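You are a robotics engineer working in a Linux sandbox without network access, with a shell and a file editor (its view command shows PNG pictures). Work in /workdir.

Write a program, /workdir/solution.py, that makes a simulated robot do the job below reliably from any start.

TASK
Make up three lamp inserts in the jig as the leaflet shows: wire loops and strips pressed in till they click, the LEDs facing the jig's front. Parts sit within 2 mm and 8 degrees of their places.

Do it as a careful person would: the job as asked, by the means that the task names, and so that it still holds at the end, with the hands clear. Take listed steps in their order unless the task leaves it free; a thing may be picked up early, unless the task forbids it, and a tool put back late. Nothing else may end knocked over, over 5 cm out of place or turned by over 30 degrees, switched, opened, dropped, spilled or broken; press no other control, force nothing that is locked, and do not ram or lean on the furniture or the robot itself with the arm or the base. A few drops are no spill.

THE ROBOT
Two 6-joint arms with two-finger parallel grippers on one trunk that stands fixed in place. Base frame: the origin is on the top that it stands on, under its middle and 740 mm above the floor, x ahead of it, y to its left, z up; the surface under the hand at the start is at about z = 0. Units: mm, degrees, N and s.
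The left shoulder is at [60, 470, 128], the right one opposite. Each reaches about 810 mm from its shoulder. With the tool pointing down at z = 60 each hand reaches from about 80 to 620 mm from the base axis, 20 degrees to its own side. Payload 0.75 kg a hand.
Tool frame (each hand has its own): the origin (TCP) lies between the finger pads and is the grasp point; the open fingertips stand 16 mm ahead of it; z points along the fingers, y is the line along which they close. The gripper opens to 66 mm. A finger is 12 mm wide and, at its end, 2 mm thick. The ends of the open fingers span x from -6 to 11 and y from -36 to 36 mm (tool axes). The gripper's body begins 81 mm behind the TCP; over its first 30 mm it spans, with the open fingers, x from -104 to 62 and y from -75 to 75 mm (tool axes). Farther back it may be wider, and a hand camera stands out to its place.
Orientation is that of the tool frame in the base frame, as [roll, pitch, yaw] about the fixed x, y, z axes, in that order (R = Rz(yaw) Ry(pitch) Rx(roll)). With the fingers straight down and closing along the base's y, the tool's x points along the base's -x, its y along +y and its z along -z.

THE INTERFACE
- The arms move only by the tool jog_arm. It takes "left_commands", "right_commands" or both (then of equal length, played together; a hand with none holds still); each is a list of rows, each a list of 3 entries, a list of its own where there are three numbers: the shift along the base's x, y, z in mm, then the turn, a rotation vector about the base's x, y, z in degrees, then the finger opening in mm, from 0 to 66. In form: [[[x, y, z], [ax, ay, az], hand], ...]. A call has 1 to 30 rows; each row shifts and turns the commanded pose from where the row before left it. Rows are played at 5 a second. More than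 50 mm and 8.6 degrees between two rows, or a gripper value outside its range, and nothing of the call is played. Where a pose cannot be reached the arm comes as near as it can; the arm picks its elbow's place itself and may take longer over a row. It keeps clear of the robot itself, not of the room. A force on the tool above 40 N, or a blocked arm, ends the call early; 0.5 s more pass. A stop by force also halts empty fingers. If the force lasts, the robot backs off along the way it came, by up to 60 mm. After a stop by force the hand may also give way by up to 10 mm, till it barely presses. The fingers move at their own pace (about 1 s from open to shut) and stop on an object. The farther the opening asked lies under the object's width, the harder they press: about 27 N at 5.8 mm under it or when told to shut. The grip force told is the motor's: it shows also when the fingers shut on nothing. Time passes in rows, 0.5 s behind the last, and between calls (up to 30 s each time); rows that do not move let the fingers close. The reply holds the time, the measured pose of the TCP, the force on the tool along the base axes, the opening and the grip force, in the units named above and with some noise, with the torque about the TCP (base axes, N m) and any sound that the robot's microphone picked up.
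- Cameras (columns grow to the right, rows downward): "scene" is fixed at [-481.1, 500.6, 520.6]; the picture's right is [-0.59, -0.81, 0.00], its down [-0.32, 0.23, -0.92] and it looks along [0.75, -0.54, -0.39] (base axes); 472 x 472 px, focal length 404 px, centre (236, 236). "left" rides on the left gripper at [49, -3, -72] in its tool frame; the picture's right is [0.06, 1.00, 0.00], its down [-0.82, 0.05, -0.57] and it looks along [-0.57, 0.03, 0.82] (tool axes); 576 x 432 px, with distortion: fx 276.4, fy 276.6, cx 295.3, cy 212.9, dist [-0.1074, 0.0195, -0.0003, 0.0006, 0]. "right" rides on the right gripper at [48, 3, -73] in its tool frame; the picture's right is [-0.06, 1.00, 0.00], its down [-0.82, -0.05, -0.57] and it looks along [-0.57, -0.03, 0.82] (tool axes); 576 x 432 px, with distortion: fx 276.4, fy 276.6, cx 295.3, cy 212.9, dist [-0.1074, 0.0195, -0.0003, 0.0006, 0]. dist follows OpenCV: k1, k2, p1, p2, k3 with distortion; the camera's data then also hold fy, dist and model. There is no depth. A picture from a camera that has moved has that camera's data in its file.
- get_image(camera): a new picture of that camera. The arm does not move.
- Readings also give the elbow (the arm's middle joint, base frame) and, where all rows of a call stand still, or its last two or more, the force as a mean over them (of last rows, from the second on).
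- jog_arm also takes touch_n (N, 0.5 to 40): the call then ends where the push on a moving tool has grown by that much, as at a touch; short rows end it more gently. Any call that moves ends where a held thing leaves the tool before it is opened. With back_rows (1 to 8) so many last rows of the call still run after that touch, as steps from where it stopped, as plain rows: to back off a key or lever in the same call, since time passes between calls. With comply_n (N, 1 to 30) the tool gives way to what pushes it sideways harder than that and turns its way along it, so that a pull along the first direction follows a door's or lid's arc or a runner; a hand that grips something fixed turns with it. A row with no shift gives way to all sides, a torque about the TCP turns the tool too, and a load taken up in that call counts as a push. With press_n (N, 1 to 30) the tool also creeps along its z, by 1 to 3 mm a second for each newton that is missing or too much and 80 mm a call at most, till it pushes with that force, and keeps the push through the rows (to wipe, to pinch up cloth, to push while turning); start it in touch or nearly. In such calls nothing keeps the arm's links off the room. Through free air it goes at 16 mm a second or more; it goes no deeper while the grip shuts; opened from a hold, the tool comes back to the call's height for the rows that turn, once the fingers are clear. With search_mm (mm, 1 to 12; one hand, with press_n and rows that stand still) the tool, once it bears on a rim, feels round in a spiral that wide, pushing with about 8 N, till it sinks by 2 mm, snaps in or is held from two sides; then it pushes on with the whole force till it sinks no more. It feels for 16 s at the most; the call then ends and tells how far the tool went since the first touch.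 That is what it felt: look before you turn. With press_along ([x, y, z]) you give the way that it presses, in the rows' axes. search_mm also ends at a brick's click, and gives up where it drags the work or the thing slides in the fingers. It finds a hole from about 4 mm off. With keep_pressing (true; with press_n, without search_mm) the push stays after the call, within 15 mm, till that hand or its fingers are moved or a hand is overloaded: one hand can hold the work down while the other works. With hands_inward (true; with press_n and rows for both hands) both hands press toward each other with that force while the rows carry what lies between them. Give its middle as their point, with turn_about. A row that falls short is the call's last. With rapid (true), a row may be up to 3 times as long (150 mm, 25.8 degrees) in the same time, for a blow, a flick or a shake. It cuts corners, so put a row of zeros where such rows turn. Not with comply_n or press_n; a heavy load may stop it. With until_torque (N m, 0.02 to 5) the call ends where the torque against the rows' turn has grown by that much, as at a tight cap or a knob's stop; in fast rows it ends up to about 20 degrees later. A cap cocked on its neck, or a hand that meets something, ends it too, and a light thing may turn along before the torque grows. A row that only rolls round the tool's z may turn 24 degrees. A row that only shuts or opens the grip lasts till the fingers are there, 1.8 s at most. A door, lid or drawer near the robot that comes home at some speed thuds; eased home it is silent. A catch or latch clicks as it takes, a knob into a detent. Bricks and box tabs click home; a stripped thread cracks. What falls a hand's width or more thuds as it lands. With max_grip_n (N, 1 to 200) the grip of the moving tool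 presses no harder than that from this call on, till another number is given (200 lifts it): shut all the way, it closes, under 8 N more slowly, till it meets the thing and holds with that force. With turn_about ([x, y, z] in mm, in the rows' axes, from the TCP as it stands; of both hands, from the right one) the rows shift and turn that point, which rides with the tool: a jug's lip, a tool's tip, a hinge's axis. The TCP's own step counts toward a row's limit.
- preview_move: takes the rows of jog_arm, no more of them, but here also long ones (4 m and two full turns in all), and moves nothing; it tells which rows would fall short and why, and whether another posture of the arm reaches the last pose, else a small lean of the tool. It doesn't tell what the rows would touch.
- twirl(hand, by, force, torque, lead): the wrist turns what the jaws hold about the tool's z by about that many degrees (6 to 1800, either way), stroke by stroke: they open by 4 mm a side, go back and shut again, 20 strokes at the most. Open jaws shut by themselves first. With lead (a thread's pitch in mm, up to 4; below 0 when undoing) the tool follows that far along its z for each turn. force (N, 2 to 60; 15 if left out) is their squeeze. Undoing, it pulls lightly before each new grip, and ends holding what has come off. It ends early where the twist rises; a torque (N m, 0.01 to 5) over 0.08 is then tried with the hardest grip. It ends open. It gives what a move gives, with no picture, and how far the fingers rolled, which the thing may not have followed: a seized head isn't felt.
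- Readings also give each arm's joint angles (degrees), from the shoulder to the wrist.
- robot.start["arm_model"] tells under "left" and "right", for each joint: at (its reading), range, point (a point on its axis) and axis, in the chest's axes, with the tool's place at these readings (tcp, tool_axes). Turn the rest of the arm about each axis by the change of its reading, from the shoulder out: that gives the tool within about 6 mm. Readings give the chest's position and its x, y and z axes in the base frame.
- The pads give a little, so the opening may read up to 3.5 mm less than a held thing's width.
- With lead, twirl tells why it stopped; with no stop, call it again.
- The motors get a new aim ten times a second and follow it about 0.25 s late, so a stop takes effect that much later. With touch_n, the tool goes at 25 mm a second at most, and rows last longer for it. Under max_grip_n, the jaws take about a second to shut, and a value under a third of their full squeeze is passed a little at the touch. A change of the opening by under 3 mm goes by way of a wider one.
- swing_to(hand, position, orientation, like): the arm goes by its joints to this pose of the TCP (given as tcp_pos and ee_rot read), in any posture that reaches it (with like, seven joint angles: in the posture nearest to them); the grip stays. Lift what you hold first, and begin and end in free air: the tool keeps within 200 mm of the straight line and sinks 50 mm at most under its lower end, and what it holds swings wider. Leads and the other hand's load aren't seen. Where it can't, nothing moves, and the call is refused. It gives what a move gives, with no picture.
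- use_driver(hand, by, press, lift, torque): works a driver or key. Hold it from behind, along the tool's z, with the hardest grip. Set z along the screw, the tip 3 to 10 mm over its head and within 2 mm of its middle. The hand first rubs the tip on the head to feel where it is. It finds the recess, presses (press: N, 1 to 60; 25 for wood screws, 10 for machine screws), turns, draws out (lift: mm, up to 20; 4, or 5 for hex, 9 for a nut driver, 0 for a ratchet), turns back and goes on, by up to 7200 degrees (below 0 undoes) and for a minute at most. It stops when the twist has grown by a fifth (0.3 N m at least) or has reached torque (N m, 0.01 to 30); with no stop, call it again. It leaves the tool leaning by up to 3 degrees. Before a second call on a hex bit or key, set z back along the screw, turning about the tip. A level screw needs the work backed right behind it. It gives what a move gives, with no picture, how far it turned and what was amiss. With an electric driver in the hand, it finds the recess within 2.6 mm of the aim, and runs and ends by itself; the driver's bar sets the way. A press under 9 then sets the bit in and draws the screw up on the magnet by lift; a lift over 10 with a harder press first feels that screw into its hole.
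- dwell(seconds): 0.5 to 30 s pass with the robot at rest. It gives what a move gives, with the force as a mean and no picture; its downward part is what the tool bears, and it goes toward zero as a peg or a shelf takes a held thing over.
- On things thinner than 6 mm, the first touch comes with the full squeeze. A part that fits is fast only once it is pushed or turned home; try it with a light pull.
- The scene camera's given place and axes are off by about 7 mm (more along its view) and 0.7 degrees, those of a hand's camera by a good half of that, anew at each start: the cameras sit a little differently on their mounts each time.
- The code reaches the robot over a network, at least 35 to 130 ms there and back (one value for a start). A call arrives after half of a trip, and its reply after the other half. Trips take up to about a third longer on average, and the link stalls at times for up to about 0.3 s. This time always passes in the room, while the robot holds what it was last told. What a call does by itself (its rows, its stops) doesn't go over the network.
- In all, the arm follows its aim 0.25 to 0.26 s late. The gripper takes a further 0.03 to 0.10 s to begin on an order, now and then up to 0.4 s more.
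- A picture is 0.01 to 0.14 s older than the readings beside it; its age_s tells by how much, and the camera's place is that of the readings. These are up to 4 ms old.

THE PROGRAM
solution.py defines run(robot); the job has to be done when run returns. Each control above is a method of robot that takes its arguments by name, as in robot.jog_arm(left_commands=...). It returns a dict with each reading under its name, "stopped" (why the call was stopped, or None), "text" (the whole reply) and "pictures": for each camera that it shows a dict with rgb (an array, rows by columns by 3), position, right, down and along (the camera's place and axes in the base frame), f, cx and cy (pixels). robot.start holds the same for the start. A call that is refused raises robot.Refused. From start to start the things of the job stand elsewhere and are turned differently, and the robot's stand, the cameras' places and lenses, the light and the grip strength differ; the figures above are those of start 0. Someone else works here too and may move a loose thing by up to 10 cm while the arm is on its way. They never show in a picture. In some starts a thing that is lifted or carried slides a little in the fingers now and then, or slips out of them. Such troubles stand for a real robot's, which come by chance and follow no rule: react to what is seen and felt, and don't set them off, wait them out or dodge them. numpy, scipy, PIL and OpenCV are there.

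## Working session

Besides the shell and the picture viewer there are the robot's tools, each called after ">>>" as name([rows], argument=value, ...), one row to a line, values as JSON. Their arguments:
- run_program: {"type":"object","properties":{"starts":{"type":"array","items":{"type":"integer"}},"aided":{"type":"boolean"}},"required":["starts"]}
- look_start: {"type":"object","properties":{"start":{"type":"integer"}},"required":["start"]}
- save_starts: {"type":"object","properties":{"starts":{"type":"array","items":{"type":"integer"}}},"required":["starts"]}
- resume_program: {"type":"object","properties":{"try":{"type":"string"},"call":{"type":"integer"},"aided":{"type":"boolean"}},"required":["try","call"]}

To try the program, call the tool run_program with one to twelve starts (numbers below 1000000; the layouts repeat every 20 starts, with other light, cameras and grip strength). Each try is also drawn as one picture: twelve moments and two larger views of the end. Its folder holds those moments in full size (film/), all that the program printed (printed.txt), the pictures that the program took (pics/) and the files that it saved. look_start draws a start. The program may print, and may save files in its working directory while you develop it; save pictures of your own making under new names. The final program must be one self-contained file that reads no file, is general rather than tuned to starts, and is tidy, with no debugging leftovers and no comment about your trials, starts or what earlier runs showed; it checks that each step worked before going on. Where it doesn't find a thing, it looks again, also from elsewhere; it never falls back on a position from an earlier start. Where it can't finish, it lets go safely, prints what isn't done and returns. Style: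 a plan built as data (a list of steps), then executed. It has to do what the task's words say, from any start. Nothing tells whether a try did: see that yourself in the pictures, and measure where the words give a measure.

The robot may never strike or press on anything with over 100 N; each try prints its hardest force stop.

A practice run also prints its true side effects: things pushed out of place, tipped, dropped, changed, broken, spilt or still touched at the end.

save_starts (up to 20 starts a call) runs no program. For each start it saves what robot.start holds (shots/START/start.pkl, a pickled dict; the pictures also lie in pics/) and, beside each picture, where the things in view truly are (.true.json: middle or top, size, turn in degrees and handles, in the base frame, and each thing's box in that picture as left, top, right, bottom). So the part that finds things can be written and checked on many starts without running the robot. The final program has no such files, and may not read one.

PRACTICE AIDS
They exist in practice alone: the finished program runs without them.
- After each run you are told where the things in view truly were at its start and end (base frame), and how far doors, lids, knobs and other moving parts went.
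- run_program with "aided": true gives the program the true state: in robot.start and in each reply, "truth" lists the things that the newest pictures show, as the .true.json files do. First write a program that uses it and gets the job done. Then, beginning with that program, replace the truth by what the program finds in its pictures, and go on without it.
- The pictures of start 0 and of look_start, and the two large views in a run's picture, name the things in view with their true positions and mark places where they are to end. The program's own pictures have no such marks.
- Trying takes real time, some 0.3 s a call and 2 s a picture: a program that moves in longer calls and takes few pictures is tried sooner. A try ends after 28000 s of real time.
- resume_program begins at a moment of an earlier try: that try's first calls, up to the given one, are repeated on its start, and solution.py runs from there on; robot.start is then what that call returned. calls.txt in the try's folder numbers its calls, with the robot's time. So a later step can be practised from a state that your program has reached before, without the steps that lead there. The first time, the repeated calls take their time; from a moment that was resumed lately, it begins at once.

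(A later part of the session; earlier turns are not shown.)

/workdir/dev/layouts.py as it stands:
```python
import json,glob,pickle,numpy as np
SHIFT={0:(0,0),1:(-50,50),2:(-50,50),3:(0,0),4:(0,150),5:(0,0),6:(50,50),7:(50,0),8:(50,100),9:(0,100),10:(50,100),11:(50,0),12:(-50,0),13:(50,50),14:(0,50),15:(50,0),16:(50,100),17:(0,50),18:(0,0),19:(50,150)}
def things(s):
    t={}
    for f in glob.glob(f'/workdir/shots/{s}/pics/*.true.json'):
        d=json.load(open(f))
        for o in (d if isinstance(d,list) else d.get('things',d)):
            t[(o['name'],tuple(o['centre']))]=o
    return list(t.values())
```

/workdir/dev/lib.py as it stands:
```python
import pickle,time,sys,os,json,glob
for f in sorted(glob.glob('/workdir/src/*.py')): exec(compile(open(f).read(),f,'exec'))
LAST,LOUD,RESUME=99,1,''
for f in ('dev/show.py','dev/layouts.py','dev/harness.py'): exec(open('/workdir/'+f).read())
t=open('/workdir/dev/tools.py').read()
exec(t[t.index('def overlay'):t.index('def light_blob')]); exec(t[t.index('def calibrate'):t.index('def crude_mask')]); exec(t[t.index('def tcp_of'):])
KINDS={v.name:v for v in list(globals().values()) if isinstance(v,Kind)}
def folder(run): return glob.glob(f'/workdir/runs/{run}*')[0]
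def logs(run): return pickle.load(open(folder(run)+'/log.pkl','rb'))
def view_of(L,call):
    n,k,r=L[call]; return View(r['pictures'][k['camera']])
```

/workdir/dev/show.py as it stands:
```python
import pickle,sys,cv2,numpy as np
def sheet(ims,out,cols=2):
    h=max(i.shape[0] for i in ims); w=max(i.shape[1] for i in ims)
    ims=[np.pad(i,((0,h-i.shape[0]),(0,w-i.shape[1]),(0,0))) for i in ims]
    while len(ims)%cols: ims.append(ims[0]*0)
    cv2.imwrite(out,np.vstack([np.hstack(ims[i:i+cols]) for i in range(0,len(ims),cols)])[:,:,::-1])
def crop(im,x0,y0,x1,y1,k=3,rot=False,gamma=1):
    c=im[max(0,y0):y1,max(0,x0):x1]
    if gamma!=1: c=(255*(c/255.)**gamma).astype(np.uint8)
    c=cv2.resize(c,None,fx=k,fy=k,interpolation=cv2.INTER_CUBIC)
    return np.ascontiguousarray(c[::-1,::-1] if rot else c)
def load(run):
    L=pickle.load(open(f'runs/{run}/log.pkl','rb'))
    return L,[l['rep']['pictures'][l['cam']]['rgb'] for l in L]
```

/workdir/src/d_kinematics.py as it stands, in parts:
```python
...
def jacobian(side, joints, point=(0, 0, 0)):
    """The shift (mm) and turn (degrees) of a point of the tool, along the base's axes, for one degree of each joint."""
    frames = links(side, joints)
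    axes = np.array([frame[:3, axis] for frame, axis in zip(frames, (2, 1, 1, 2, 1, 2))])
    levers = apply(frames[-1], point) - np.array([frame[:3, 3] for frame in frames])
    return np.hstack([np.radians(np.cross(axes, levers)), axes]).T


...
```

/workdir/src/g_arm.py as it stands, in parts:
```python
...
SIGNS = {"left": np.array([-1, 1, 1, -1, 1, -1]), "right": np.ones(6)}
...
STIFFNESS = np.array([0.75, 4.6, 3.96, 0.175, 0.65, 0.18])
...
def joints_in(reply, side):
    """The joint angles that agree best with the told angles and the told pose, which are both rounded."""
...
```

```bash
cd /workdir && cat runs/012_start0/notes.txt | sed -n 1,400p | cut -c1-200 | grep -v "   see\|dq\|step" | head -150
```

```text
[0] == 0 survey () wall 0
[16] jig [(0.42, 0.67, array([268.,   4.])), (0.31, 0.32, array([268., -88.])), (0.29, 0.29, array([252., -40.])), (0.27, 0.77, array([228.,  44.]))]
[16] loop rack [(0.78, 0.43, array([ 260., -276.])), (0.61, 0.55, array([ 256., -280.])), (0.57, 0.56, array([ 256., -232.])), (0.46, 0.81, array([ 260., -276.]))]
[16] strip rack [(0.89, 0.69, array([356., 276.])), (0.88, 0.41, array([360., 276.])), (0.8, 0.42, array([360., 284.])), (0.62, 0.05, array([268., -36.]))]
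[16] leaflet 2.72
[16] cap 0.96 0.88 [186.15 201.28  -0.78] -19.73
[16] cap 0.87 0.85 [233.17 387.21  -1.37] -172.33
[16] cap 0.86 0.89 [88.    6.45  0.1 ] 22.94
[16] == 1 fit_cap (0,) wall 34
[16] chosen cap 0.29 left [186.37 201.26  -0.  ] 10 6.36 [ 0.    0.82 31.46]
[22]    settled [ 0.41  0.31 -0.24 -0.95 -0.43 -0.29] 2
[25]    settled [-0.02  0.08  0.43  1.45 -0.28  0.13] 3
[26] shut 5.40 27.00 [-0.1   0.44  0.44  1.46  0.22  0.13] [-0.07  0.36  0.31  1.48  0.23  0.13]
[30]    settled [ 0.29 -0.5  -0.97 -0.    0.12  0.28] 7
[39]    settled [-0.96  1.19 -2.73 -0.57 -0.46 -0.11] 0
[48]    settled [-0.19  2.36 -1.99 -0.89 -0.86 -0.06] 0
[49] entered [-0.31  3.3  -7.38 -0.52 -0.75 -0.11] [] [3.0, -8.6, 8.4]
[50] down [-0.38  3.54 -7.3  -0.46 -0.8  -0.05] [] [5.1, -10.1, 12.0]
[51] down [-0.41  3.65 -7.19 -0.23 -0.93 -0.06] [] [4.2, -7.5, 14.3]
[53] press 3 [-0.55  3.85 -7.37 -0.04 -0.87  0.06] [] [-0.6, -0.3, 14.6]
[54] eased [-0.45  3.95 -7.47 -0.02 -0.86  0.07] [] [1.9, -4.6, 1.5]
[58] seated [ 0.19  0.04  0.2   0.62  0.02 -0.39]
[58] == 2 fit_cap (1,) wall 107
[58] chosen cap 0.04 left [233.78 387.92  -0.  ] 0 25.50 [ 3.65  0.   22.  ]
[63]    settled [ 1.02 -0.24  0.39 -0.35 -0.34  0.45] 3
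[67]    settled [ 0.23 -0.2   0.67 -0.22 -0.16 -0.29] 2
[68] shut 25.60 26.50 [-0.22  0.25  0.67  0.24  0.13 -0.29] [-0.02 -0.09 -0.15  0.03 -0.01 -0.44]
[73]    settled [ 0.65 -1.39  1.5  -0.74  0.24  0.04] 6
[77]    settled [-0.21  0.17  0.95 -0.37  0.35 -0.15] 5
[78]    settled [-0.3   0.28  0.96 -0.37  0.3  -0.14] 8
[79] entered [-0.06  1.38 -6.62 -0.27  0.15 -0.18] [] [-4.6, 10.9, 2.8]
[80] down [-0.43  2.28 -6.23 -0.02  0.32 -0.15] [] [1.8, -4.4, 11.8]
[81] down [-0.57  2.03 -5.82  0.15  0.39 -0.17] [] [-0.2, 1.2, 10.4]
[83] press 3 [-0.69  1.65 -5.76  0.11 -0.01 -0.19] [] [-0.6, 2.4, 11.5]
[84] eased [-0.58  1.52 -5.77  0.06 -0.05 -0.2 ] [] [-0.3, 1.3, -0.6]
[88] seated [0. 0. 0. 0. 0. 0.]
[88] == 3 fit_cap (2,) wall 156
[88] chosen cap 5.62 left [88.23  6.67  0.  ] 30 25.50 [ 4.84 -0.   24.18]
[93]    settled [ 0.8  -0.99  1.97 -1.02  0.47  0.37] 3
[96]    settled [ 0.33  0.27  0.05  0.84  0.6  -0.48] 3
[97] shut 25.60 27.20 [ 0.37  0.28  0.05  1.    0.25 -0.48] [ 0.71  0.01  0.25  0.97  0.26 -0.43]
[101]    settled [ 0.67  1.29 -1.13  0.94 -0.19 -0.19] 7
[110]    settled [ 0.66  0.1  -0.52  0.45  0.27  0.31] 0
[114]    settled [ 0.28 -0.1   0.05  0.81  0.37 -0.21] 5
[115] entered [ 0.19 -0.56 -3.83  0.63  0.37 -0.13] [] [-0.5, 1.6, 2.4]
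[116] down [-0.17 -0.4  -1.16  0.52  0.51  0.04] [] [0.4, -2.2, 3.0]
[117] down [-0.54  0.04  0.02  0.56  0.64  0.08] [] [0.0, -0.4, 7.4]
[119] press 3 [-0.57  0.13  0.01  0.77  0.6   0.02] [] [0.9, -3.8, 11.7]
[120] eased [-0.29 -0.11 -0.08  0.68  0.63  0.04] [] [-1.3, 3.5, -1.1]
[124] seated [ 0.13 -0.1   0.08  0.27  0.32 -0.06]
[124] == 4 fit_loop (2, -1) wall 234
[124] chosen loop 0.00 right [ 229.84 -321.43   11.97] 15 1.90 [ 0.    0.62 33.8 ]
[129]    settled [-0.07  1.04  1.03  1.   -0.92 -0.55] 3
[132]    settled [ 0.12 -0.46  0.25  0.2   0.27  0.08] 3
[133] shut 1.40 27.20 [-0.41 -0.05  0.23  0.27 -0.19  0.09] [-0.26  0.39  0.51  0.28 -0.14  0.21]
[137]    settled [-0.28 -0.9  -0.76  0.03  0.77 -0.38] 7
[144]    settled [ 0.06 -0.07  0.98  0.59  0.63  0.01] 2
[153]    settled [ 0.68 -0.62  1.62  0.58  0.63 -0.07] 0
[154] entered [ 0.03 -1.09 -3.72  0.4   0.82 -0.08] [] [1.4, 1.8, 2.3]
[155] down [ 0.03 -2.17 -0.48  0.26  0.78 -0.11] [] [0.1, 1.1, 3.2]
[157] press 3 [ 0.34 -0.64  2.63  0.68  0.66 -0.05] [] [-0.8, -0.5, 2.7]
[158] press 6 [ 0.37 -0.64  2.89  0.82  0.72 -0.14] [] [-2.5, -7.0, 6.0]
[159] press 9 [ 0.38 -0.92  2.89  0.83  0.7  -0.07] [] [2.8, 7.7, 12.0]
[160] press 12 [ 0.36 -0.77  3.04  0.91  0.98 -0.21] [] [-1.0, 0.0, 11.5]
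[161] press 15 [ 0.46 -0.89  3.06  0.9   0.98 -0.22] [] [2.3, 9.3, 16.8]
[162] press 18 [ 0.7  -0.94  3.12  0.98  1.17 -0.43] [] [1.2, 4.6, 16.7]
[163] press 21 [ 0.73 -0.46  3.31  1.27  1.5  -0.66] [] [-2.2, -2.3, 17.1]
[164] press 24 [ 0.74 -0.56  3.4   1.31  1.57 -0.7 ] [] [5.5, 13.5, 25.7]
[165] eased [ 0.55 -0.44  1.17  1.38  1.61 -0.59] [] [-3.3, -8.9, -2.1]
[169] seated [-0.02 -0.01  0.01  0.    0.13  0.18]
[169] == 5 fit_loop (2, 1) wall 336
[169] chosen loop 0.00 right [ 229.56 -276.83   11.97] 15 1.90 [ 0.    0.62 33.8 ]
[174]    settled [ 0.06  1.12  0.46 -0.56 -0.39 -0.34] 3
[179]    settled [ 0.53  0.44  0.11  0.48 -0.34  0.67] 1
[180] shut 1.40 27.10 [ 0.6  -0.63  0.14 -0.37 -0.49  0.65] [-0.14 -0.25 -0.13 -0.23 -0.3   0.59]
[185]    settled [-0.8  -0.02  0.44 -0.31 -0.08 -0.06] 6
[187]    settled [ 0.07  0.    0.12 -0.16 -0.19  0.07] 7
[189]    settled [ 0.3  -0.18  0.84  0.14 -0.22  0.06] 7
[190] entered [ 0.11 -2.18 -2.82 -0.24 -0.18  0.03] [] [-2.2, -5.8, 0.7]
[191] down [ 0.74 -2.16  1.32 -0.4  -0.17 -0.34] [] [0.3, 2.1, 2.3]
[193] press 3 [ 0.05 -1.51  2.99 -0.3  -0.28 -0.37] [] [1.4, 3.5, 5.8]
[194] press 6 [-0.04 -1.12  3.15 -0.18 -0.17 -0.54] [] [-0.1, 0.4, 7.1]
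[195] press 9 [-0.04 -0.92  3.19 -0.02  0.06 -0.7 ] [] [-2.4, -4.5, 8.2]
[196] press 12 [-0.02 -0.93  3.26  0.11  0.11 -0.78] [] [1.3, 3.2, 14.3]
[197] press 15 [-0.13 -0.41  3.39  0.31  0.36 -0.95] [] [-1.3, -0.9, 13.6]
[198] press 18 [-0.09 -0.54  3.58  0.44  0.37 -1.  ] [] [1.8, 9.2, 19.5]
[199] press 21 [-0.17 -0.48  3.67  0.4   0.53 -1.05] [] [2.0, 9.7, 23.2]
[200] press 24 [-0.26 -0.39  3.9   0.55  0.89 -1.2 ] [] [1.6, 7.8, 23.6]
[201] eased [-0.45  0.03  3.18  0.61  0.99 -1.34] [] [-1.1, -1.5, 0.4]
[205] seated [-0.02 -0.03  0.03  0.05 -0.    1.01]
```

```bash
cd /workdir && cat > /tmp/t.py <<'E'
exec(open('dev/lib.py').read())
L,M=logs('012')
for c,(n,k,r) in L.items():
    if 'heard' in r: print(c,n,r['heard'],[l for l in r['text'].splitlines() if 'heard' in l], r['time_s'])
print(L[156][2]['text'], L[156][2]['taken'])
print([l for l in L[2][2]['text'].splitlines()])
print([l for l in L[3][2]['text'].splitlines()])
for c,(n,k,r) in L.items():
    if 'left_mean force' in r or 'right_mean force' in r: print(c,n,k.keys())
E
python3 /tmp/t.py; cat runs/012_start0/notes.txt | sed -n '/== 1 fit_cap/,/== 3 fit_cap/p' | cut -c1-220
```

```text
157 swing_to snap ['heard: snap'] 189.3
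193 swing_to snap ['heard: snap'] 225.6
taken 
['time_s: 1.7', 'left_tcp_pos: [287.6, 4.0, 203.7]', 'left_ee_rot: [178.0, -0.9, 179.5]', 'left_ft_force: [1.5, -1.7, 4.0]', 'left_moment: [0.09, 0.08, -0.04]', 'left_gripper_width: 65.9', 'left_finger_force: 0.1', 'left_joint angles: [64.0, 39.9, 0.0, 34.0, 0.0, 108.3, 63.5]', 'left_elbow: [164.2, 256.0, 320.2]', 'right_tcp_pos: [374.7, -370.4, 234.0]', 'right_ee_rot: [-179.7, -1.5, -179.9]', 'right_ft_force: [0.6, 0.7, 3.4]', 'right_moment: [-0.03, 0.03, 0.0]', 'right_gripper_width: 65.9', 'right_finger_force: 0.0', 'right_joint angles: [17.5, -4.6, 0.0, 94.2, 0.2, 91.9, 17.3]', 'right_elbow: [94.1, -459.0, 431.9]', 'chest position: [-0.1, 0.1, 128.1]', 'chest axes: [[1.0, 0.0, 0.0], [0.0, 1.0, 0.0], [0.0, 0.0, 1.0]]']
['time_s: 4.0', 'left_tcp_pos: [287.9, 2.5, 334.3]', 'left_ee_rot: [-156.7, 11.2, -178.2]', 'left_ft_force: [2.1, -4.7, 0.3]', 'left_moment: [-0.03, 0.05, 0.0]', 'left_gripper_width: 65.9', 'left_finger_force: 0.0', 'left_joint angles: [64.0, 20.6, 0.0, 44.4, 0.0, 89.2, 63.5]', 'left_elbow: [131.0, 325.0, 388.0]', 'right_tcp_pos: [374.5, -370.4, 233.5]', 'right_ee_rot: [-179.7, -1.6, -179.9]', 'right_ft_force: [0.2, 0.4, 2.5]', 'right_moment: [-0.01, -0.01, 0.02]', 'right_gripper_width: 65.9', 'right_finger_force: 0.0', 'right_joint angles: [17.5, -4.5, 0.0, 94.3, 0.2, 91.9, 17.3]', 'right_elbow: [94.1, -459.0, 431.9]', "left joints allow a turn about the tool's z of: [230.0, -110.0]", 'chest position: [-0.1, 0.1, 128.1]', 'chest axes: [[1.0, 0.0, 0.0], [0.0, 1.0, 0.0], [0.0, 0.0, 1.0]]']
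26 jog_arm dict_keys(['left_commands'])
56 jog_arm dict_keys(['left_commands'])
68 jog_arm dict_keys(['left_commands'])
86 jog_arm dict_keys(['left_commands'])
97 jog_arm dict_keys(['left_commands'])
122 jog_arm dict_keys(['left_commands'])
133 jog_arm dict_keys(['right_commands'])
167 jog_arm dict_keys(['right_commands'])
180 jog_arm dict_keys(['right_commands'])
203 jog_arm dict_keys(['right_commands'])
[16] == 1 fit_cap (0,) wall 34
[16] chosen cap 0.29 left [186.37 201.26  -0.  ] 10 6.36 [ 0.    0.82 31.46]
[19]   see cap True 0.79 inn [-0.67  3.41 -1.23  0.23  0.22  0.81] prior [1.97 2.29 1.57 0.33 0.37 1.74] noise [0.21 0.49 0.98 0.69 0.59 0.64]
[19]     step [  1.62  15.27 -46.86   0.52   0.4    0.83]
[20]       dq [ 1.35  4.76  4.35  0.   -4.78 -0.19] got [ 1.29  4.74  4.68  0.08 -5.17 -0.1 ] 44.80
[20]     step [ 2.07 -3.66 -0.68 -3.39 -1.34  0.02]
[21]       dq [ 0.19 -0.45  0.46  0.   -1.8  -0.11] got [ 0.09 -0.03  0.58  0.11 -1.82 -0.5 ] 45.70
[21]     step [ 0.62 -1.21  2.41 -2.18 -0.84 -0.3 ]
[22]       dq [ 0.06 -0.84  0.41  0.   -0.74  0.14] got [-0.02 -0.93  0.47 -0.01 -0.83 -0.09] 46.60
[22]    settled [ 0.41  0.31 -0.24 -0.95 -0.43 -0.29] 2
[23]   see cap True 0.74 inn [ 0.25  0.4  -0.75 -0.15  0.14  0.01] prior [0.59 0.75 0.9  0.3  0.29 0.6 ] noise [0.17 0.35 0.59 0.54 0.49 0.51]
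[23]     step [  1.48   2.56 -13.49  -0.92  -0.35  -0.28]
[24]       dq [ 0.66  0.    2.9   0.   -4.89  0.43] got [ 0.89 -0.04  2.76 -0.14 -4.65  0.57] 47.80
[24]     step [-0.56 -0.54 -1.34  0.99 -0.19 -0.23]
[25]       dq [ 0.    0.    0.26 -0.16 -0.57  0.28] got [ 0.01  0.    0.37 -0.18 -0.83  0.41] 48.70
[25]    settled [-0.02  0.08  0.43  1.45 -0.28  0.13] 3
[26] shut 5.40 27.00 [-0.1   0.44  0.44  1.46  0.22  0.13] [-0.07  0.36  0.31  1.48  0.23  0.13]
[29]   see cap True 0.63 inn [-0.24  0.4  -0.72 -0.2   0.47 -0.01] prior [0.19 0.66 0.69 1.5  1.   1.01] noise [0.17 0.34 0.56 0.74 0.54 0.54]
[29]   see ring True 0.79 inn [-1.87  0.46 -1.72 -0.23  0.36  1.02] prior [2.04 1.59 2.97 0.46 0.28 0.53] noise [0.21 0.41 0.85 1.12 0.89 0.67]
[29]     step [  1.19   2.34 -22.28   1.67   1.28   0.75]
[30]       dq [ 0.36  2.31 -0.33 -0.46  0.   -0.33] got [ 0.36  2.23 -0.35 -0.48  0.08 -0.1 ] 58.70
[30]    settled [ 0.29 -0.5  -0.97 -0.    0.12  0.28] 7
[31]   see cap True 0.72 inn [-0.05  0.05 -0.19 -0.27 -0.03 -0.07] prior [0.12 0.27 0.42 0.66 0.47 0.47] noise [0.17 0.33 0.55 0.7  0.53 0.52]
[31]   see ring True 0.77 inn [ 0.28 -0.18 -0.19  0.04  0.16  0.82] prior [0.5  0.45 1.01 0.28 0.23 0.4 ] noise [0.21 0.4  0.75 1.15 0.99 0.71]
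[31]     step [-0.26  0.36 -5.62  0.28  0.29  0.5 ]
[32]       dq [ 0.    0.63 -0.16  0.    0.   -0.52] got [ 0.02  0.74 -0.49 -0.11  0.05 -0.41] 60.10
[32]     step [-0.22  0.99 -0.71  0.04  0.02  0.08]
[33]       dq [0.   0.   0.   0.   0.25 0.  ] got [ 0.03  0.2  -0.06 -0.01  0.58 -0.09] 60.90
[33]     step [ 0.4  -1.38  1.27 -0.63 -0.26 -0.01]
[34]       dq [ 0.    0.   -0.31  0.    0.    0.  ] got [ 0.    0.42 -1.3  -0.    0.75 -0.09] 61.80
[34]     step [-0.21  0.33 -1.42 -0.5  -0.23 -0.05]
[35]       dq [0.   0.14 0.   0.   0.   0.  ] got [ 0.    0.13  0.3   0.11 -0.92  0.  ] 62.60
[35]     step [-1.44  2.16  1.27 -0.08  0.05 -0.11]
[36]       dq [ 0.    0.   -0.3  -0.13  0.95  0.  ] got [ 0.07  0.   -0.01 -0.33  0.69 -0.01] 63.50
[36]     step [ 0.04 -0.15  1.47 -0.6  -0.5  -0.17]
[37]       dq [ 0.    0.   -0.28  0.    0.26  0.16] got [ 0.02  0.4  -0.55  0.1   0.95 -0.  ] 64.40
[37]     step [ 0.33 -2.39  2.96 -1.38 -0.69 -0.12]
[38]       dq [ 0.    0.   -0.54 -0.14  0.    0.17] got [-0.    0.01 -0.04 -0.08 -0.25  0.  ] 65.30
[38]     step [ 0.22 -1.2   2.66 -1.09 -0.67 -0.14]
[39]       dq [ 0.    0.   -0.49  0.    0.22  0.  ] got [ 0.02  0.07 -1.12  0.01  0.49  0.01] 66.10
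[39]    settled [-0.96  1.19 -2.73 -0.57 -0.46 -0.11] 0
[40]   see cap True 0.73 inn [-0.04  0.   -0.01  0.05 -0.11 -0.06] prior [0.1  0.21 0.33 0.48 0.35 0.35] noise [0.17 0.33 0.56 0.71 0.52 0.52]
[40]   see ring True 0.79 inn [-0.46  0.13  0.11  0.16  0.17  0.56] prior [0.47 0.49 0.91 0.29 0.23 0.34] noise [0.2  0.38 0.71 1.16 0.97 0.69]
[40]     step [-0.59  1.11 -2.55 -0.59 -0.51  0.04]
[41]       dq [0.   0.   0.33 0.   0.   0.  ] got [-0.02  0.03  0.71  0.08 -0.6  -0.02] 67.50
[41]     step [-0.52  0.42  1.54 -0.76 -0.49  0.01]
[42]       dq [ 0.    0.   -0.31  0.    0.47 -0.17] got [-0.01  0.01 -0.58 -0.    0.6  -0.19] 68.30
[42]     step [-0.4   0.51 -1.37 -0.78 -0.53 -0.13]
[43]       dq [0.   0.16 0.   0.   0.   0.  ] got [ 0.03  0.62 -0.39 -0.1   0.5  -0.01] 69.20
[43]     step [ 0.29 -0.83  3.11 -1.43 -0.88 -0.14]
[44]       dq [ 0.    0.   -0.58  0.    0.39  0.14] got [ 0.    0.54 -2.    0.01  1.34  0.  ] 70.10
[44]     step [-0.43  0.96 -1.98 -1.31 -0.83 -0.05]
[45]       dq [0.   0.   0.27 0.   0.   0.09] got [ 0.01 -0.15  0.96 -0.   -1.08  0.21] 70.90
[45]     step [-0.78  1.56  1.41 -1.05 -0.7   0.08]
[46]       dq [ 0.    0.   -0.3   0.    0.74 -0.14] got [ 0.   -0.02 -0.01  0.11  0.91  0.01] 72.00
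[46]     step [ 0.1  -1.91  1.51 -1.91 -0.91  0.15]
[47]       dq [ 0.    0.   -0.4  -0.14  0.    0.  ] got [-0.    0.01 -0.35  0.    0.05 -0.2 ] 72.90
[47]     step [-0.34 -0.73 -0.39 -1.63 -0.83 -0.04]
[48]       dq [ 0.    0.    0.   -0.14 -0.14  0.11] got [-0.01  0.03 -0.3  -0.29 -0.41  0.01] 73.70
[48]    settled [-0.19  2.36 -1.99 -0.89 -0.86 -0.06] 0
[49]       dq [0.   0.71 0.   0.   0.   0.  ] got [-0.01  0.06  0.58 -0.03 -0.7  -0.01] 74.60
[49] entered [-0.31  3.3  -7.38 -0.52 -0.75 -0.11] [] [3.0, -8.6, 8.4]
[50]       dq [-0.    0.04  0.5  -0.01 -0.54  0.04] got [ 0.03  0.05 -0.07 -0.08 -0.01  0.09] 75.50
[50] down [-0.38  3.54 -7.3  -0.46 -0.8  -0.05] [] [5.1, -10.1, 12.0]
[51]       dq [ 0.    0.04  0.5  -0.01 -0.54  0.04] got [ 0.08 -0.22  0.47 -0.22 -0.41  0.11] 76.30
[51] down [-0.41  3.65 -7.19 -0.23 -0.93 -0.06] [] [4.2, -7.5, 14.3]
[52]   see cap True 0.74 inn [-0.24  0.15 -0.06  0.24  0.37 -0.11] prior [0.08 0.18 0.29 0.4  0.29 0.29] noise [0.17 0.33 0.56 0.69 0.52 0.51]
[52]   see ring True 0.80 inn [ 0.02 -0.13 -0.24 -0.03  0.09  0.67] prior [0.44 0.39 0.77 0.28 0.23 0.3 ] noise [0.19 0.36 0.65 1.06 0.87 0.64]
[53] press 3 [-0.55  3.85 -7.37 -0.04 -0.87  0.06] [] [-0.6, -0.3, 14.6]
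[54] eased [-0.45  3.95 -7.47 -0.02 -0.86  0.07] [] [1.9, -4.6, 1.5]
[55]   see cap True 0.74 inn [-0.18  0.16 -0.07  0.31  0.29 -0.1 ] prior [0.08 0.15 0.25 0.34 0.25 0.25] noise [0.17 0.33 0.56 0.69 0.52 0.52]
[55]   see ring True 0.80 inn [ 0.08  0.05 -0.01 -0.02  0.19  0.55] prior [0.4  0.34 0.62 0.27 0.22 0.27] noise [0.19 0.36 0.64 1.02 0.85 0.62]
[58]   see ring True 0.77 inn [ 0.06  0.21  0.14 -0.21  0.28  0.28] prior [0.5  0.52 0.81 0.28 0.22 0.25] noise [0.2  0.42 0.87 0.88 0.82 0.66]
[58]   see cap True 0.75 inn [ 0.25 -0.13  0.75  0.82  0.01 -0.44] prior [0.44 0.47 0.7  1.03 1.02 2.01] noise [0.2  0.38 0.81 0.57 0.54 0.54]
[58] seated [ 0.19  0.04  0.2   0.62  0.02 -0.39]
[58] == 2 fit_cap (1,) wall 107
[58] chosen cap 0.04 left [233.78 387.92  -0.  ] 0 25.50 [ 3.65  0.   22.  ]
[61]   see cap True 0.80 inn [ 0.23 -0.28  0.12  0.17  0.06 -1.17] prior [2.26 1.56 1.9  0.29 0.38 1.24] noise [0.33 0.21 0.96 0.66 0.56 0.59]
[61]     step [ -5.44   1.93 -51.19   0.68   1.81  -1.19]
[62]       dq [-0.17  8.02  4.99  0.   -8.71  0.69] got [ 0.03  7.71  5.05 -0.16 -8.87  1.19] 89.90
[62]     step [ 4.85 -2.48 -3.48 -0.9  -1.74 -0.09]
[63]       dq [ 0.    0.    0.73  0.   -2.8   0.08] got [-0.23  0.43  0.6   0.16 -2.54  0.21] 90.80
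[63]    settled [ 1.02 -0.24  0.39 -0.35 -0.34  0.45] 3
[64]   see cap True 0.74 inn [ 0.24 -1.05 -0.41  0.24  0.01 -0.12] prior [0.76 0.53 0.81 0.23 0.28 0.54] noise [0.25 0.17 0.54 0.48 0.44 0.47]
[64]     step [  0.66   0.65 -12.99  -0.46  -0.25   0.43]
[65]       dq [ 0.28  2.31  1.34  0.   -3.8  -0.16] got [-0.05  2.73  1.23  0.04 -3.89 -0.12] 92.00
[65]     step [ 0.61  0.81  0.76 -0.5  -0.31  0.41]
[66]       dq [ 0.3  -0.19  0.    0.    0.   -0.11] got [ 0.48  0.09  0.16 -0.09 -0.23  0.01] 92.90
[66]     step [ 0.52 -0.62  1.66 -0.45 -0.36 -0.13]
[67]       dq [ 0.   -0.44  0.   -0.13  0.    0.19] got [ 0.05 -0.32  0.02 -0.16  0.02 -0.01] 93.70
[67]    settled [ 0.23 -0.2   0.67 -0.22 -0.16 -0.29] 2
[68] shut 25.60 26.50 [-0.22  0.25  0.67  0.24  0.13 -0.29] [-0.02 -0.09 -0.15  0.03 -0.01 -0.44]
[71]   see cap True 0.80 inn [ 0.04  0.04 -0.64  0.2   0.31 -0.53] prior [0.28 0.61 0.67 1.5  1.   1.01] noise [0.25 0.16 0.48 0.46 0.43 0.47]
[71]   see ring True 0.83 inn [ 0.06 -0.03 -0.01 -0.09 -0.02  0.99] prior [1.89 1.6  2.44 0.38 0.25 0.54] noise [0.42 0.32 1.37 2.06 2.29 0.86]
[71]     step [ -0.86   5.82 -16.2    2.25   1.09   0.71]
[72]       dq [ 0.    1.76  0.    0.37  0.77 -0.7 ] got [-0.01  1.23 -0.19  0.52  0.69 -0.62] 101.80
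[72]     step [-1.13  1.77 -5.96  0.47  0.87  0.26]
[73]       dq [ 0.    0.65  0.   -0.12  0.24 -0.21] got [-0.    0.81  0.03 -0.12  0.52 -0.19] 102.70
[73]    settled [ 0.65 -1.39  1.5  -0.74  0.24  0.04] 6
[74]   see cap True 0.81 inn [ 0.02  0.04 -0.05  0.2  -0.    0.02] prior [0.18 0.15 0.36 0.44 0.4  0.43] noise [0.25 0.16 0.48 0.46 0.43 0.45]
[74]   see ring True 0.87 inn [0.17 0.44 0.31 0.06 0.14 0.6 ] prior [0.46 0.39 1.09 0.25 0.22 0.44] noise [0.31 0.2  0.7  1.2  0.92 0.81]
[74]     step [ 0.16 -0.88 -2.64 -0.24  0.4   0.14]
[75]       dq [ 0.    0.47 -0.32  0.    0.   -0.1 ] got [-0.    0.58 -0.03 -0.   -0.01 -0.  ] 104.20
[75]     step [ 0.53 -1.66  2.37 -0.73  0.19  0.14]
[76]       dq [ 0.    0.   -0.34  0.    0.   -0.15] got [-0.   -0.02 -0.25  0.    0.05 -0.3 ] 105.00
[76]     step [ 0.1  -0.57  0.97 -0.54  0.28 -0.15]
[77]       dq [ 0.    0.   -0.11  0.    0.    0.14] got [-0.    0.02 -0.05  0.   -0.16 -0.  ] 105.80
[77]    settled [-0.21  0.17  0.95 -0.37  0.35 -0.15] 5
[78]   see cap True 0.82 inn [ 0.05 -0.03 -0.03 -0.04 -0.16 -0.04] prior [0.14 0.11 0.28 0.32 0.29 0.31] noise [0.25 0.16 0.48 0.46 0.43 0.45]
[78]   see ring True 0.88 inn [ 0.1  -0.19  0.09 -0.14  0.15  0.03] prior [0.39 0.33 0.73 0.23 0.21 0.39] noise [0.31 0.2  0.68 1.14 0.86 0.77]
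[78]    settled [-0.3   0.28  0.96 -0.37  0.3  -0.14] 8
[79]       dq [0.  0.5 0.  0.  0.  0. ] got [ 0.01  0.42 -0.47 -0.19  0.42  0.01] 107.20
[79] entered [-0.06  1.38 -6.62 -0.27  0.15 -0.18] [] [-4.6, 10.9, 2.8]
[80]       dq [-0.    0.2   0.25  0.   -0.44 -0.  ] got [-0.03 -0.01  0.1   0.06 -0.39 -0.01] 108.10
[80] down [-0.43  2.28 -6.23 -0.02  0.32 -0.15] [] [1.8, -4.4, 11.8]
[81]       dq [-0.    0.2   0.24  0.   -0.44 -0.  ] got [ 0.03 -0.16  0.37 -0.01 -0.39  0.01] 108.90
[81] down [-0.57  2.03 -5.82  0.15  0.39 -0.17] [] [-0.2, 1.2, 10.4]
[82]   see cap True 0.83 inn [ 0.4   0.01  0.    0.24 -2.03  0.19] prior [0.12 0.09 0.24 0.26 0.24 0.25] noise [0.24 0.16 0.49 0.47 0.43 0.45]
[82]   see ring True 0.85 inn [-0.01  0.1  -0.08 -0.08  0.08 -0.11] prior [0.38 0.31 0.62 0.23 0.21 0.35] noise [0.31 0.2  0.68 1.08 0.89 0.76]
[83] press 3 [-0.69  1.65 -5.76  0.11 -0.01 -0.19] [] [-0.6, 2.4, 11.5]
[84] eased [-0.58  1.52 -5.77  0.06 -0.05 -0.2 ] [] [-0.3, 1.3, -0.6]
[85]   see cap True 0.82 inn [ 0.4   0.05 -0.03  0.24 -1.95  0.23] prior [0.11 0.08 0.22 0.23 0.21 0.22] noise [0.23 0.16 0.49 0.47 0.43 0.45]
[85]   see ring True 0.83 inn [-0.07 -0.04 -0.04 -0.15  0.06 -0.09] prior [0.38 0.29 0.55 0.22 0.21 0.32] noise [0.31 0.2  0.68 1.13 0.92 0.8 ]
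[88]   see ring True 0.47 inn [ 0.02  0.18  0.66  0.06  0.17 -0.34] prior [0.45 0.55 0.73 0.24 0.21 0.3 ] noise [0.39 0.22 0.96 1.56 1.56 0.87]
[88]   see cap False 0.69 inn [ 0.81  1.01  3.91  3.8  -4.02  0.19] prior [0.47 0.44 0.72 1.02 1.02 2.02] noise [0.26 0.19 0.73 0.73 0.56 0.58]
[88] seated [0. 0. 0. 0. 0. 0.]
[88] == 3 fit_cap (2,) wall 156
```

View /workdir/runs/012_start0/film.png

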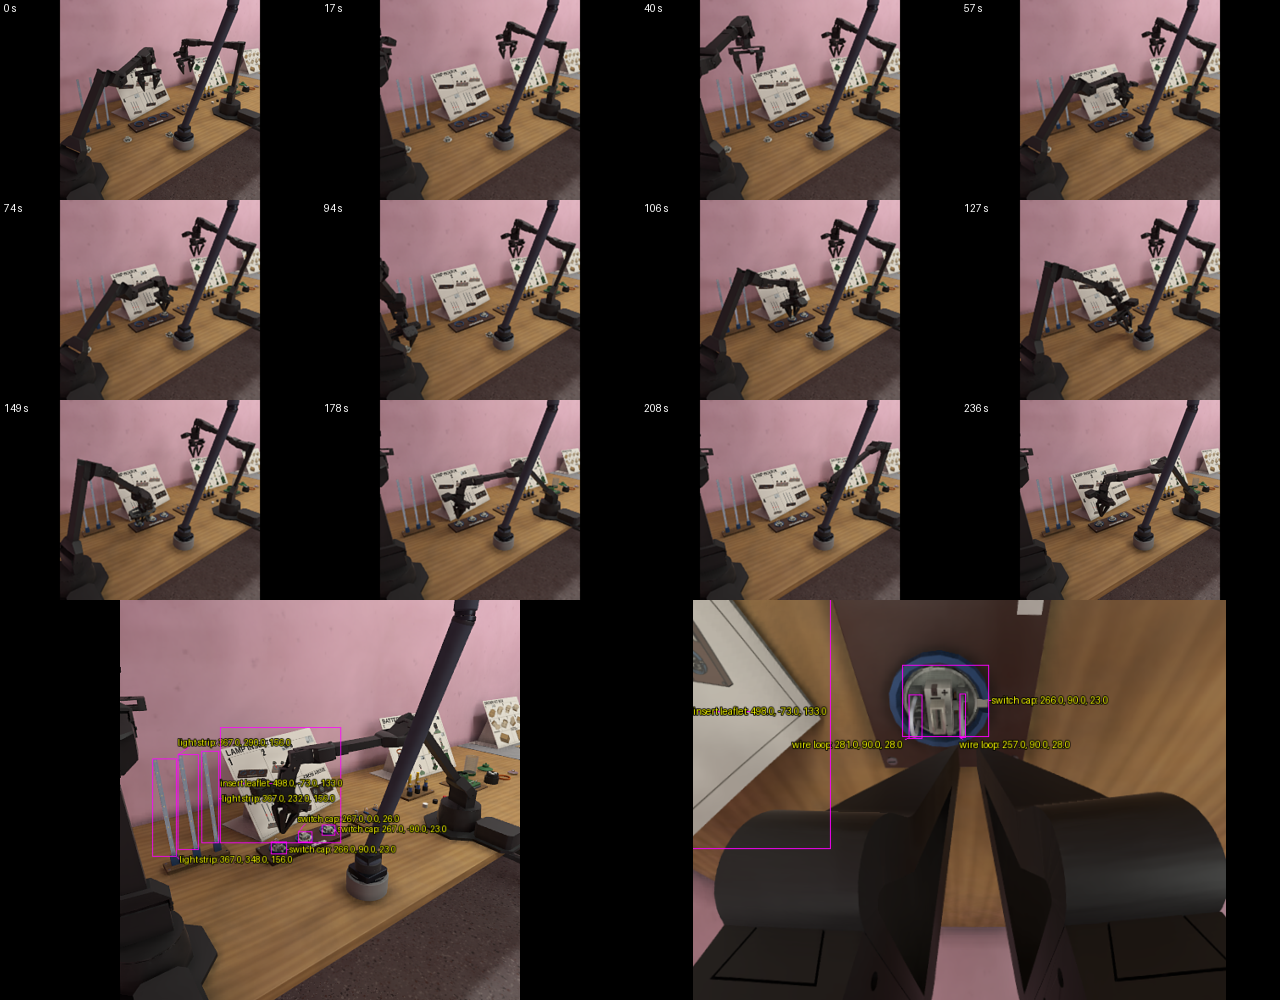

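```bash
cd /workdir && cat > /tmp/t.py <<'E'
exec(open('dev/lib.py').read())
L,M=logs('012')
def tau(r,side):
    q=joints_in(r,side); J=jacobian(side,q); F=np.array(r[side+'_ft_force']); Mo=np.array(r[side+'_moment'])
    return -(np.degrees(F@J[:3])/1000+Mo@J[3:])
for c in list(range(30,50))+list(range(137,155)):
    n,k,r=L[c]
    if n!='swing_to': continue
    side=k['hand']; aim=np.delete(k['like'],2)*SIGNS[side]; q=joints_in(r,side); t=tau(r,side)
    print(c,'aim-read',aim-q,' tau/k',t/STIFFNESS,' diff',aim-q-t/STIFFNESS, 'cart', (jacobian(side,q)@(aim-q-t/STIFFNESS)))
E
python3 /tmp/t.py
```

```text
30 aim-read [ 0.26 -0.34 -1.31 -0.12  0.19 -0.42]  tau/k [-0.03 -0.16 -0.68 -0.82 -4.   -0.35]  diff [ 0.28 -0.18 -0.63  0.71  4.19 -0.07] cart [ 0.51 12.88  3.25  3.39  0.6   0.07]
32 aim-read [ 0.24 -0.45 -0.99 -0.01  0.14 -0.53]  tau/k [ 0.71 -0.02 -0.27  0.39 -1.85 -0.55]  diff [-0.47 -0.44 -0.72 -0.4   2.    0.02] cart [-7.3   1.04  7.8   0.63  0.68 -0.58]
33 aim-read [ 0.21 -0.65 -0.93 -0.   -0.06 -0.44]  tau/k [ 0.33 -0.49 -1.05 -0.61 -5.11 -0.51]  diff [-0.12 -0.15  0.12  0.61  5.05  0.07] cart [-5.97 16.71 -1.46  4.87  1.28 -0.53]
34 aim-read [ 0.21 -1.07 -0.16 -0.   -0.81 -0.35]  tau/k [-0.02 -0.46 -0.96 -0.61 -4.76 -0.59]  diff [ 0.22 -0.6   0.8   0.61  3.95  0.24] cart [-1.84 16.26 -0.18  4.07  0.93 -0.28]
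35 aim-read [ 0.2  -0.39 -0.46 -0.11  0.11 -0.35]  tau/k [ 0.31  0.6   0.44  0.68  0.52 -0.49]  diff [-0.11 -0.99 -0.9  -0.79 -0.4   0.14] cart [-1.3  -7.11 15.88 -2.42 -0.13 -0.18]
36 aim-read [ 0.13 -0.39 -0.91  0.07  0.38 -0.34]  tau/k [ 0.58 -0.06 -0.55  0.23 -3.52 -0.55]  diff [-0.45 -0.33 -0.35 -0.16  3.89  0.21] cart [-9.4   8.94  3.73  2.91  1.32 -0.89]
37 aim-read [ 0.11 -0.78 -0.64 -0.04 -0.31 -0.02]  tau/k [ 0.61 -0.53 -1.12  0.63 -5.55  0.17]  diff [-0.5  -0.26  0.48 -0.67  5.23 -0.2 ] cart [-14.37  15.44  -1.96   4.81   2.67  -0.58]
38 aim-read [ 0.11 -0.79 -1.27 -0.09 -0.07  0.14]  tau/k [ 0.68 -0.37 -0.76  0.42 -3.81  0.17]  diff [-0.56 -0.42 -0.51 -0.51  3.74 -0.03] cart [-11.13   6.92   5.84   2.41   1.53  -0.73]
39 aim-read [ 0.09 -0.86 -0.64 -0.11 -0.34  0.13]  tau/k [ 0.89 -0.46 -1.07  0.35 -5.61  0.09]  diff [-0.79 -0.41  0.44 -0.46  5.27  0.04] cart [-16.53  14.34  -0.5    4.74   2.39  -1.13]
41 aim-read [ 0.11 -0.89 -0.42 -0.19  0.25  0.15]  tau/k [0.11 0.53 0.68 0.97 2.52 0.14]  diff [ 0.   -1.42 -1.1  -1.16 -2.26  0.01] cart [  1.52 -14.31  22.31  -4.86  -0.69   0.19]
42 aim-read [ 0.12 -0.91 -0.87 -0.19  0.12 -0.17]  tau/k [-0.08  0.02  0.14 -0.09  0.85 -0.61]  diff [ 0.2  -0.93 -1.01 -0.1  -0.72  0.44] cart [ 4.37 -6.31 15.81 -2.51 -0.95 -0.19]
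43 aim-read [ 0.09 -0.85 -0.48 -0.09 -0.37 -0.16]  tau/k [ 0.13 -0.32 -0.87 -0.23 -4.87  0.06]  diff [-0.04 -0.53  0.4   0.14  4.5  -0.23] cart [-6.12 15.12  1.44  4.1   1.52 -0.1 ]
44 aim-read [ 0.09 -1.39  0.41 -0.1  -1.11  0.3 ]  tau/k [ 0.21 -0.51 -1.05  0.04 -5.43  0.11]  diff [-0.11 -0.87  1.47 -0.14  4.32  0.19] cart [-8.7  17.05 -0.81  4.51  1.92 -0.56]
45 aim-read [ 0.09 -1.24  0.19 -0.1  -0.02  0.18]  tau/k [-0.54  0.67  0.97  0.27  4.08  0.65]  diff [ 0.63 -1.91 -0.78 -0.37 -4.11 -0.48] cart [ 12.42 -16.36  26.22  -6.43  -2.11   1.37]
46 aim-read [ 0.09 -1.22 -0.68 -0.21 -0.19 -0.2 ]  tau/k [-0.13 -0.5  -0.82 -0.28 -3.74  0.07]  diff [ 0.21 -0.72  0.14  0.08  3.55 -0.27] cart [-2.14 11.81  5.41  2.78  1.06  0.26]
47 aim-read [ 0.09 -1.22 -0.73 -0.35 -0.24  0.  ]  tau/k [-0.52 -0.47 -0.83 -1.59 -3.93 -0.34]  diff [ 0.61 -0.75  0.1   1.24  3.69  0.34] cart [ 5.36 15.06  5.6   3.27 -0.07  0.02]
48 aim-read [ 0.1  -1.25 -0.43 -0.21 -0.06  0.24]  tau/k [0.74 0.26 0.54 1.29 2.71 0.23]  diff [-0.65 -1.51 -0.97 -1.5  -2.77  0.01] cart [ -5.54 -18.25  22.91  -5.43  -0.55  -0.44]
49 aim-read [ 0.11  0.04 -1.01 -0.18  0.64  0.26]  tau/k [0.14 1.23 1.13 0.67 2.91 0.05]  diff [-0.04 -1.19 -2.15 -0.85 -2.27  0.2 ] cart [  3.39 -17.24  25.83  -5.52  -1.31  -0.06]
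137 aim-read [ 0.3  -0.46 -1.32  0.07  0.16  0.4 ]  tau/k [-0.12 -0.27 -0.84  0.78 -3.91  0.11]  diff [ 0.42 -0.19 -0.47 -0.71  4.07  0.28] cart [-7.51 -9.36  0.18 -3.33  0.85  0.86]
139 aim-read [ 0.27 -0.64 -0.93 -0.03 -0.21  0.53]  tau/k [-0.14 -0.3  -0.89  1.61 -4.02  0.57]  diff [ 0.42 -0.35 -0.03 -1.65  3.82 -0.05] cart [ -5.13 -11.38  -0.83  -3.72  -0.1    1.29]
140 aim-read [ 0.3  -0.7  -0.87 -0.23  0.02  0.63]  tau/k [ 0.62 -0.07 -0.32  1.11 -1.68  0.37]  diff [-0.33 -0.64 -0.54 -1.34  1.7   0.26] cart [ 5.57 -5.27  7.77 -0.96 -0.9  -0.11]
141 aim-read [ 0.3  -0.66 -0.9   0.07 -0.23  0.01]  tau/k [-0.12 -0.26 -0.87  0.53 -3.93 -0.3 ]  diff [ 0.42 -0.39 -0.03 -0.46  3.7   0.3 ] cart [-8.28 -9.49  0.33 -3.13  1.03  0.74]
142 aim-read [ 0.28 -0.74 -0.72  0.37 -0.6  -0.01]  tau/k [ 0.01 -0.28 -0.92  1.29 -4.29  0.39]  diff [ 0.27 -0.45  0.2  -0.91  3.69 -0.39] cart [ -5.77 -11.42  -0.67  -3.45   0.45   1.3 ]
143 aim-read [ 0.27 -0.79 -0.68  0.21 -0.08  0.01]  tau/k [-0.05  0.07 -0.14  0.65 -1.12  0.37]  diff [ 0.32 -0.86 -0.54 -0.44  1.04 -0.36] cart [-2.29  0.42 11.2   0.18 -0.65  0.88]
144 aim-read [ 0.26 -0.75 -0.71  0.    0.05  0.01]  tau/k [-0.45 -0.06 -0.28 -0.78 -1.31 -0.34]  diff [ 0.71 -0.69 -0.43  0.78  1.37  0.34] cart [-10.34   1.9    8.97   0.1    0.94   0.46]
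146 aim-read [ 0.25 -0.77 -0.71 -0.    0.14  0.41]  tau/k [0.23 0.14 0.14 0.56 0.28 0.39]  diff [ 0.02 -0.91 -0.85 -0.56 -0.14  0.02] cart [ 3.36  3.86 14.86  1.53 -1.25  0.06]
147 aim-read [ 0.24 -0.77 -0.73 -0.    0.13  0.49]  tau/k [0.43 0.06 0.12 0.65 0.38 0.17]  diff [-0.19 -0.83 -0.85 -0.65 -0.25  0.32] cart [ 5.79  3.23 14.08  1.52 -1.24 -0.43]
148 aim-read [ 0.24 -0.78 -0.73 -0.    0.13  0.5 ]  tau/k [0.58 0.09 0.09 0.77 0.13 0.21]  diff [-0.34 -0.87 -0.82 -0.77  0.01  0.3 ] cart [ 7.19  1.68 13.98  1.25 -1.26 -0.5 ]
149 aim-read [ 0.22 -0.78 -0.74  0.02  0.13  0.51]  tau/k [ 0.23  0.16  0.11  0.27 -0.01  0.35]  diff [-0.   -0.95 -0.84 -0.25  0.15  0.16] cart [ 2.23  3.35 15.04  1.42 -0.81 -0.09]
150 aim-read [ 0.22 -0.79 -0.74  0.02  0.14  0.11]  tau/k [ 0.04  0.08  0.04  0.42 -0.13  0.39]  diff [ 0.18 -0.87 -0.78 -0.4   0.27 -0.28] cart [ 0.49  3.19 13.66  1.12 -0.99  0.55]
151 aim-read [ 0.22 -0.8  -0.71  0.01  0.16  0.05]  tau/k [-0.28  0.1   0.05 -0.15 -0.1   0.21]  diff [ 0.5  -0.9  -0.76  0.17  0.26 -0.16] cart [-4.24  5.05 14.08  1.35 -0.45  0.67]
152 aim-read [ 0.21 -0.8  -0.72  0.01  0.16 -0.02]  tau/k [ 0.27  0.05 -0.05  0.67 -0.51  0.3 ]  diff [-0.06 -0.85 -0.67 -0.66  0.67 -0.31] cart [ 2.89  0.31 12.26  0.54 -1.03  0.43]
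153 aim-read [ 0.2  -0.81 -0.71 -0.09  0.16 -0.04]  tau/k [ 0.19  0.15  0.02  0.02 -0.32 -0.37]  diff [ 0.01 -0.96 -0.74 -0.12  0.48  0.32] cart [ 1.07  2.18 14.22  1.08 -0.46 -0.21]
154 aim-read [ 0.2  -0.34 -0.71  0.01  0.27 -0.05]  tau/k [ 0.59  0.31  0.32 -0.34  0.73 -0.38]  diff [-0.39 -0.66 -1.03  0.35 -0.46  0.33] cart [ 5.53  4.9  14.03  2.1  -0.41 -0.83]
```

```bash
cd /workdir && cat dev/base.py dev/e6.py; sed -n 1,60p runs/011_start0/printed.txt | cut -c1-200
```

```text
import numpy as np, pickle, cv2, time
from scipy.spatial.transform import Rotation as Rot
np.set_printoptions(precision=2,suppress=True,linewidth=200)
def rpy(a): return Rot.from_euler('xyz',a,degrees=True).as_matrix()
def rv(v): return Rot.from_rotvec(np.asarray(v,float),degrees=True).as_matrix()
def tovec(R): return Rot.from_matrix(R).as_rotvec(degrees=True)
DOWN=np.diag([-1.,1,-1])
def ori(yaw=0,out=0,roll=0): return rv([0,0,yaw])@rv([0,-out,0])@rv([roll,0,0])@DOWN
class X:
    def __init__(s,robot):
        s.r=robot; s.last=robot.start; s.log=[]
        s.cmd={h:s.pose(h) for h in('left','right')}
        s.w={h:s.last[h+'_gripper_width'] for h in('left','right')}
    def pose(s,h): return np.array(s.last[h+'_tcp_pos']),rpy(s.last[h+'_ee_rot'])
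    def jog(s,h,rows,**k):
        s.last=s.r.jog_arm(**{h+'_commands':rows},**k)
        return s.last
    def go(s,h,p=None,R=None,w=None,step=30,still=1,**k):
        p0,R0=s.cmd[h]
        p=p0 if p is None else np.array(p,float); R=R0 if R is None else R
        if w is not None: s.w[h]=w
        d=p-p0; a=tovec(R@R0.T)
        n=int(max(1,np.ceil(np.linalg.norm(d)/step),np.ceil(np.linalg.norm(a)/7)))
        rows=[[list(d/n),list(a/n),min(66,s.w[h])]]*n+[[[0,0,0],[0,0,0],min(66,s.w[h])]]*still
        for i in range(1,n+1):
            q=ik(h,p0+d*i/n,rv(a*i/n)@R0)
            if q is None or q[1]>70 or q[3]<16 or q[5]>126: print('UNREACH',h,p,i,n,q); return False
        for i in range(0,len(rows),30): s.jog(h,rows[i:i+30],**k)
        s.cmd[h]=(p,R)
        q,Q=s.pose(h)
        print(h,'t',s.last['time_s'],'cmd',p,'err',q-p,tovec(Q@R.T),'F',s.last[h+'_ft_force'],'w',s.last[h+'_gripper_width'],s.last['stopped'],[l for l in s.last['text'].split('\n') if ': [' not in l and '_s' not in l and 'width' not in l and 'finger_f' not in l])
        if s.last['stopped']: s.cmd[h]=s.pose(h)
        return True
    def snap(s,h,tag=''):
        r=s.r.get_image(camera=h)
        s.log.append(dict(tag=tag,cam=h,rep=r,last={k:v for k,v in s.last.items() if k!='pictures'}))
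        return r
    def save(s,n='log.pkl'): pickle.dump(s.log,open(n,'wb'))

def experiment(bench):
    arms=list(bench.arms.values()); l,rt=arms
    for a in arms: a.anchor()
    for a in arms: bench.rise(a)
    bench.unknown=[]
    for a,v in zip(arms,((-72,450,15,0),(55,330,15,0))):
        T=aloft(a.side,*v); bench.travel(a,T); a.glide(pose(-Z*210)@T,.7)
    out=[]; sg=np.array([1,1,-1,1,1,1.]); FL=np.array([-1,1,1,-1,1,-1])
    def note(tag,r): out.append((tag,{a.side:(a.aim,np.array(r[a.side+'_joint angles'])[[0,1,3,4,5,6]]*(FL if a is l else 1),tool_in(r,a.side),r[a.side+'_ft_force'],r[a.side+'_moment']) for a in arms},r['time_s']))
    def go(tag,*aims):
        k={}
        for a,q in zip(arms,aims):
            T=forward(a.side,np.array([a.aim,q])); a.aim=q
            k[a.side+'_commands']=[[(y[:3,3]-x[:3,3]).tolist(),turn_of(y[:3,:3]@x[:3,:3].T).tolist(),66.] for x,y in zip(T,T[1:])]
        note(tag,REC.jog_arm(**k))
    def swing(tag,q):
        T=forward('left',q); l.aim=q
        note(tag,REC.swing_to(hand='left',position=T[:3,3].tolist(),orientation=Rotation.from_matrix(T[:3,:3]).as_euler('xyz',degrees=True).tolist(),like=np.insert(q*FL,2,0).tolist()))
    E=np.eye(6)
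    for i in range(22): go('q6|z',l.aim+.1*E[5],inverse('right',pose(-Z*.4)@forward('right',rt.aim)))
    for i in range(22): go('q5|rot',l.aim+.1*E[4],inverse('right',forward('right',rt.aim)@pose(rotation=turn(Y*.1))))
    for i in range(20): swing('swing',l.aim+.1*sg)
    for i in range(20): swing('swing',l.aim-.1*sg)
    for i in range(8): swing('swing2',l.aim+2*sg*(-1)**i)
    pickle.dump(out,open('out.pkl','wb'))
PLAN=[(experiment,)]
[0] == 0 experiment () wall 0
calls 100 pics 0 wall 90 cpu 1
```

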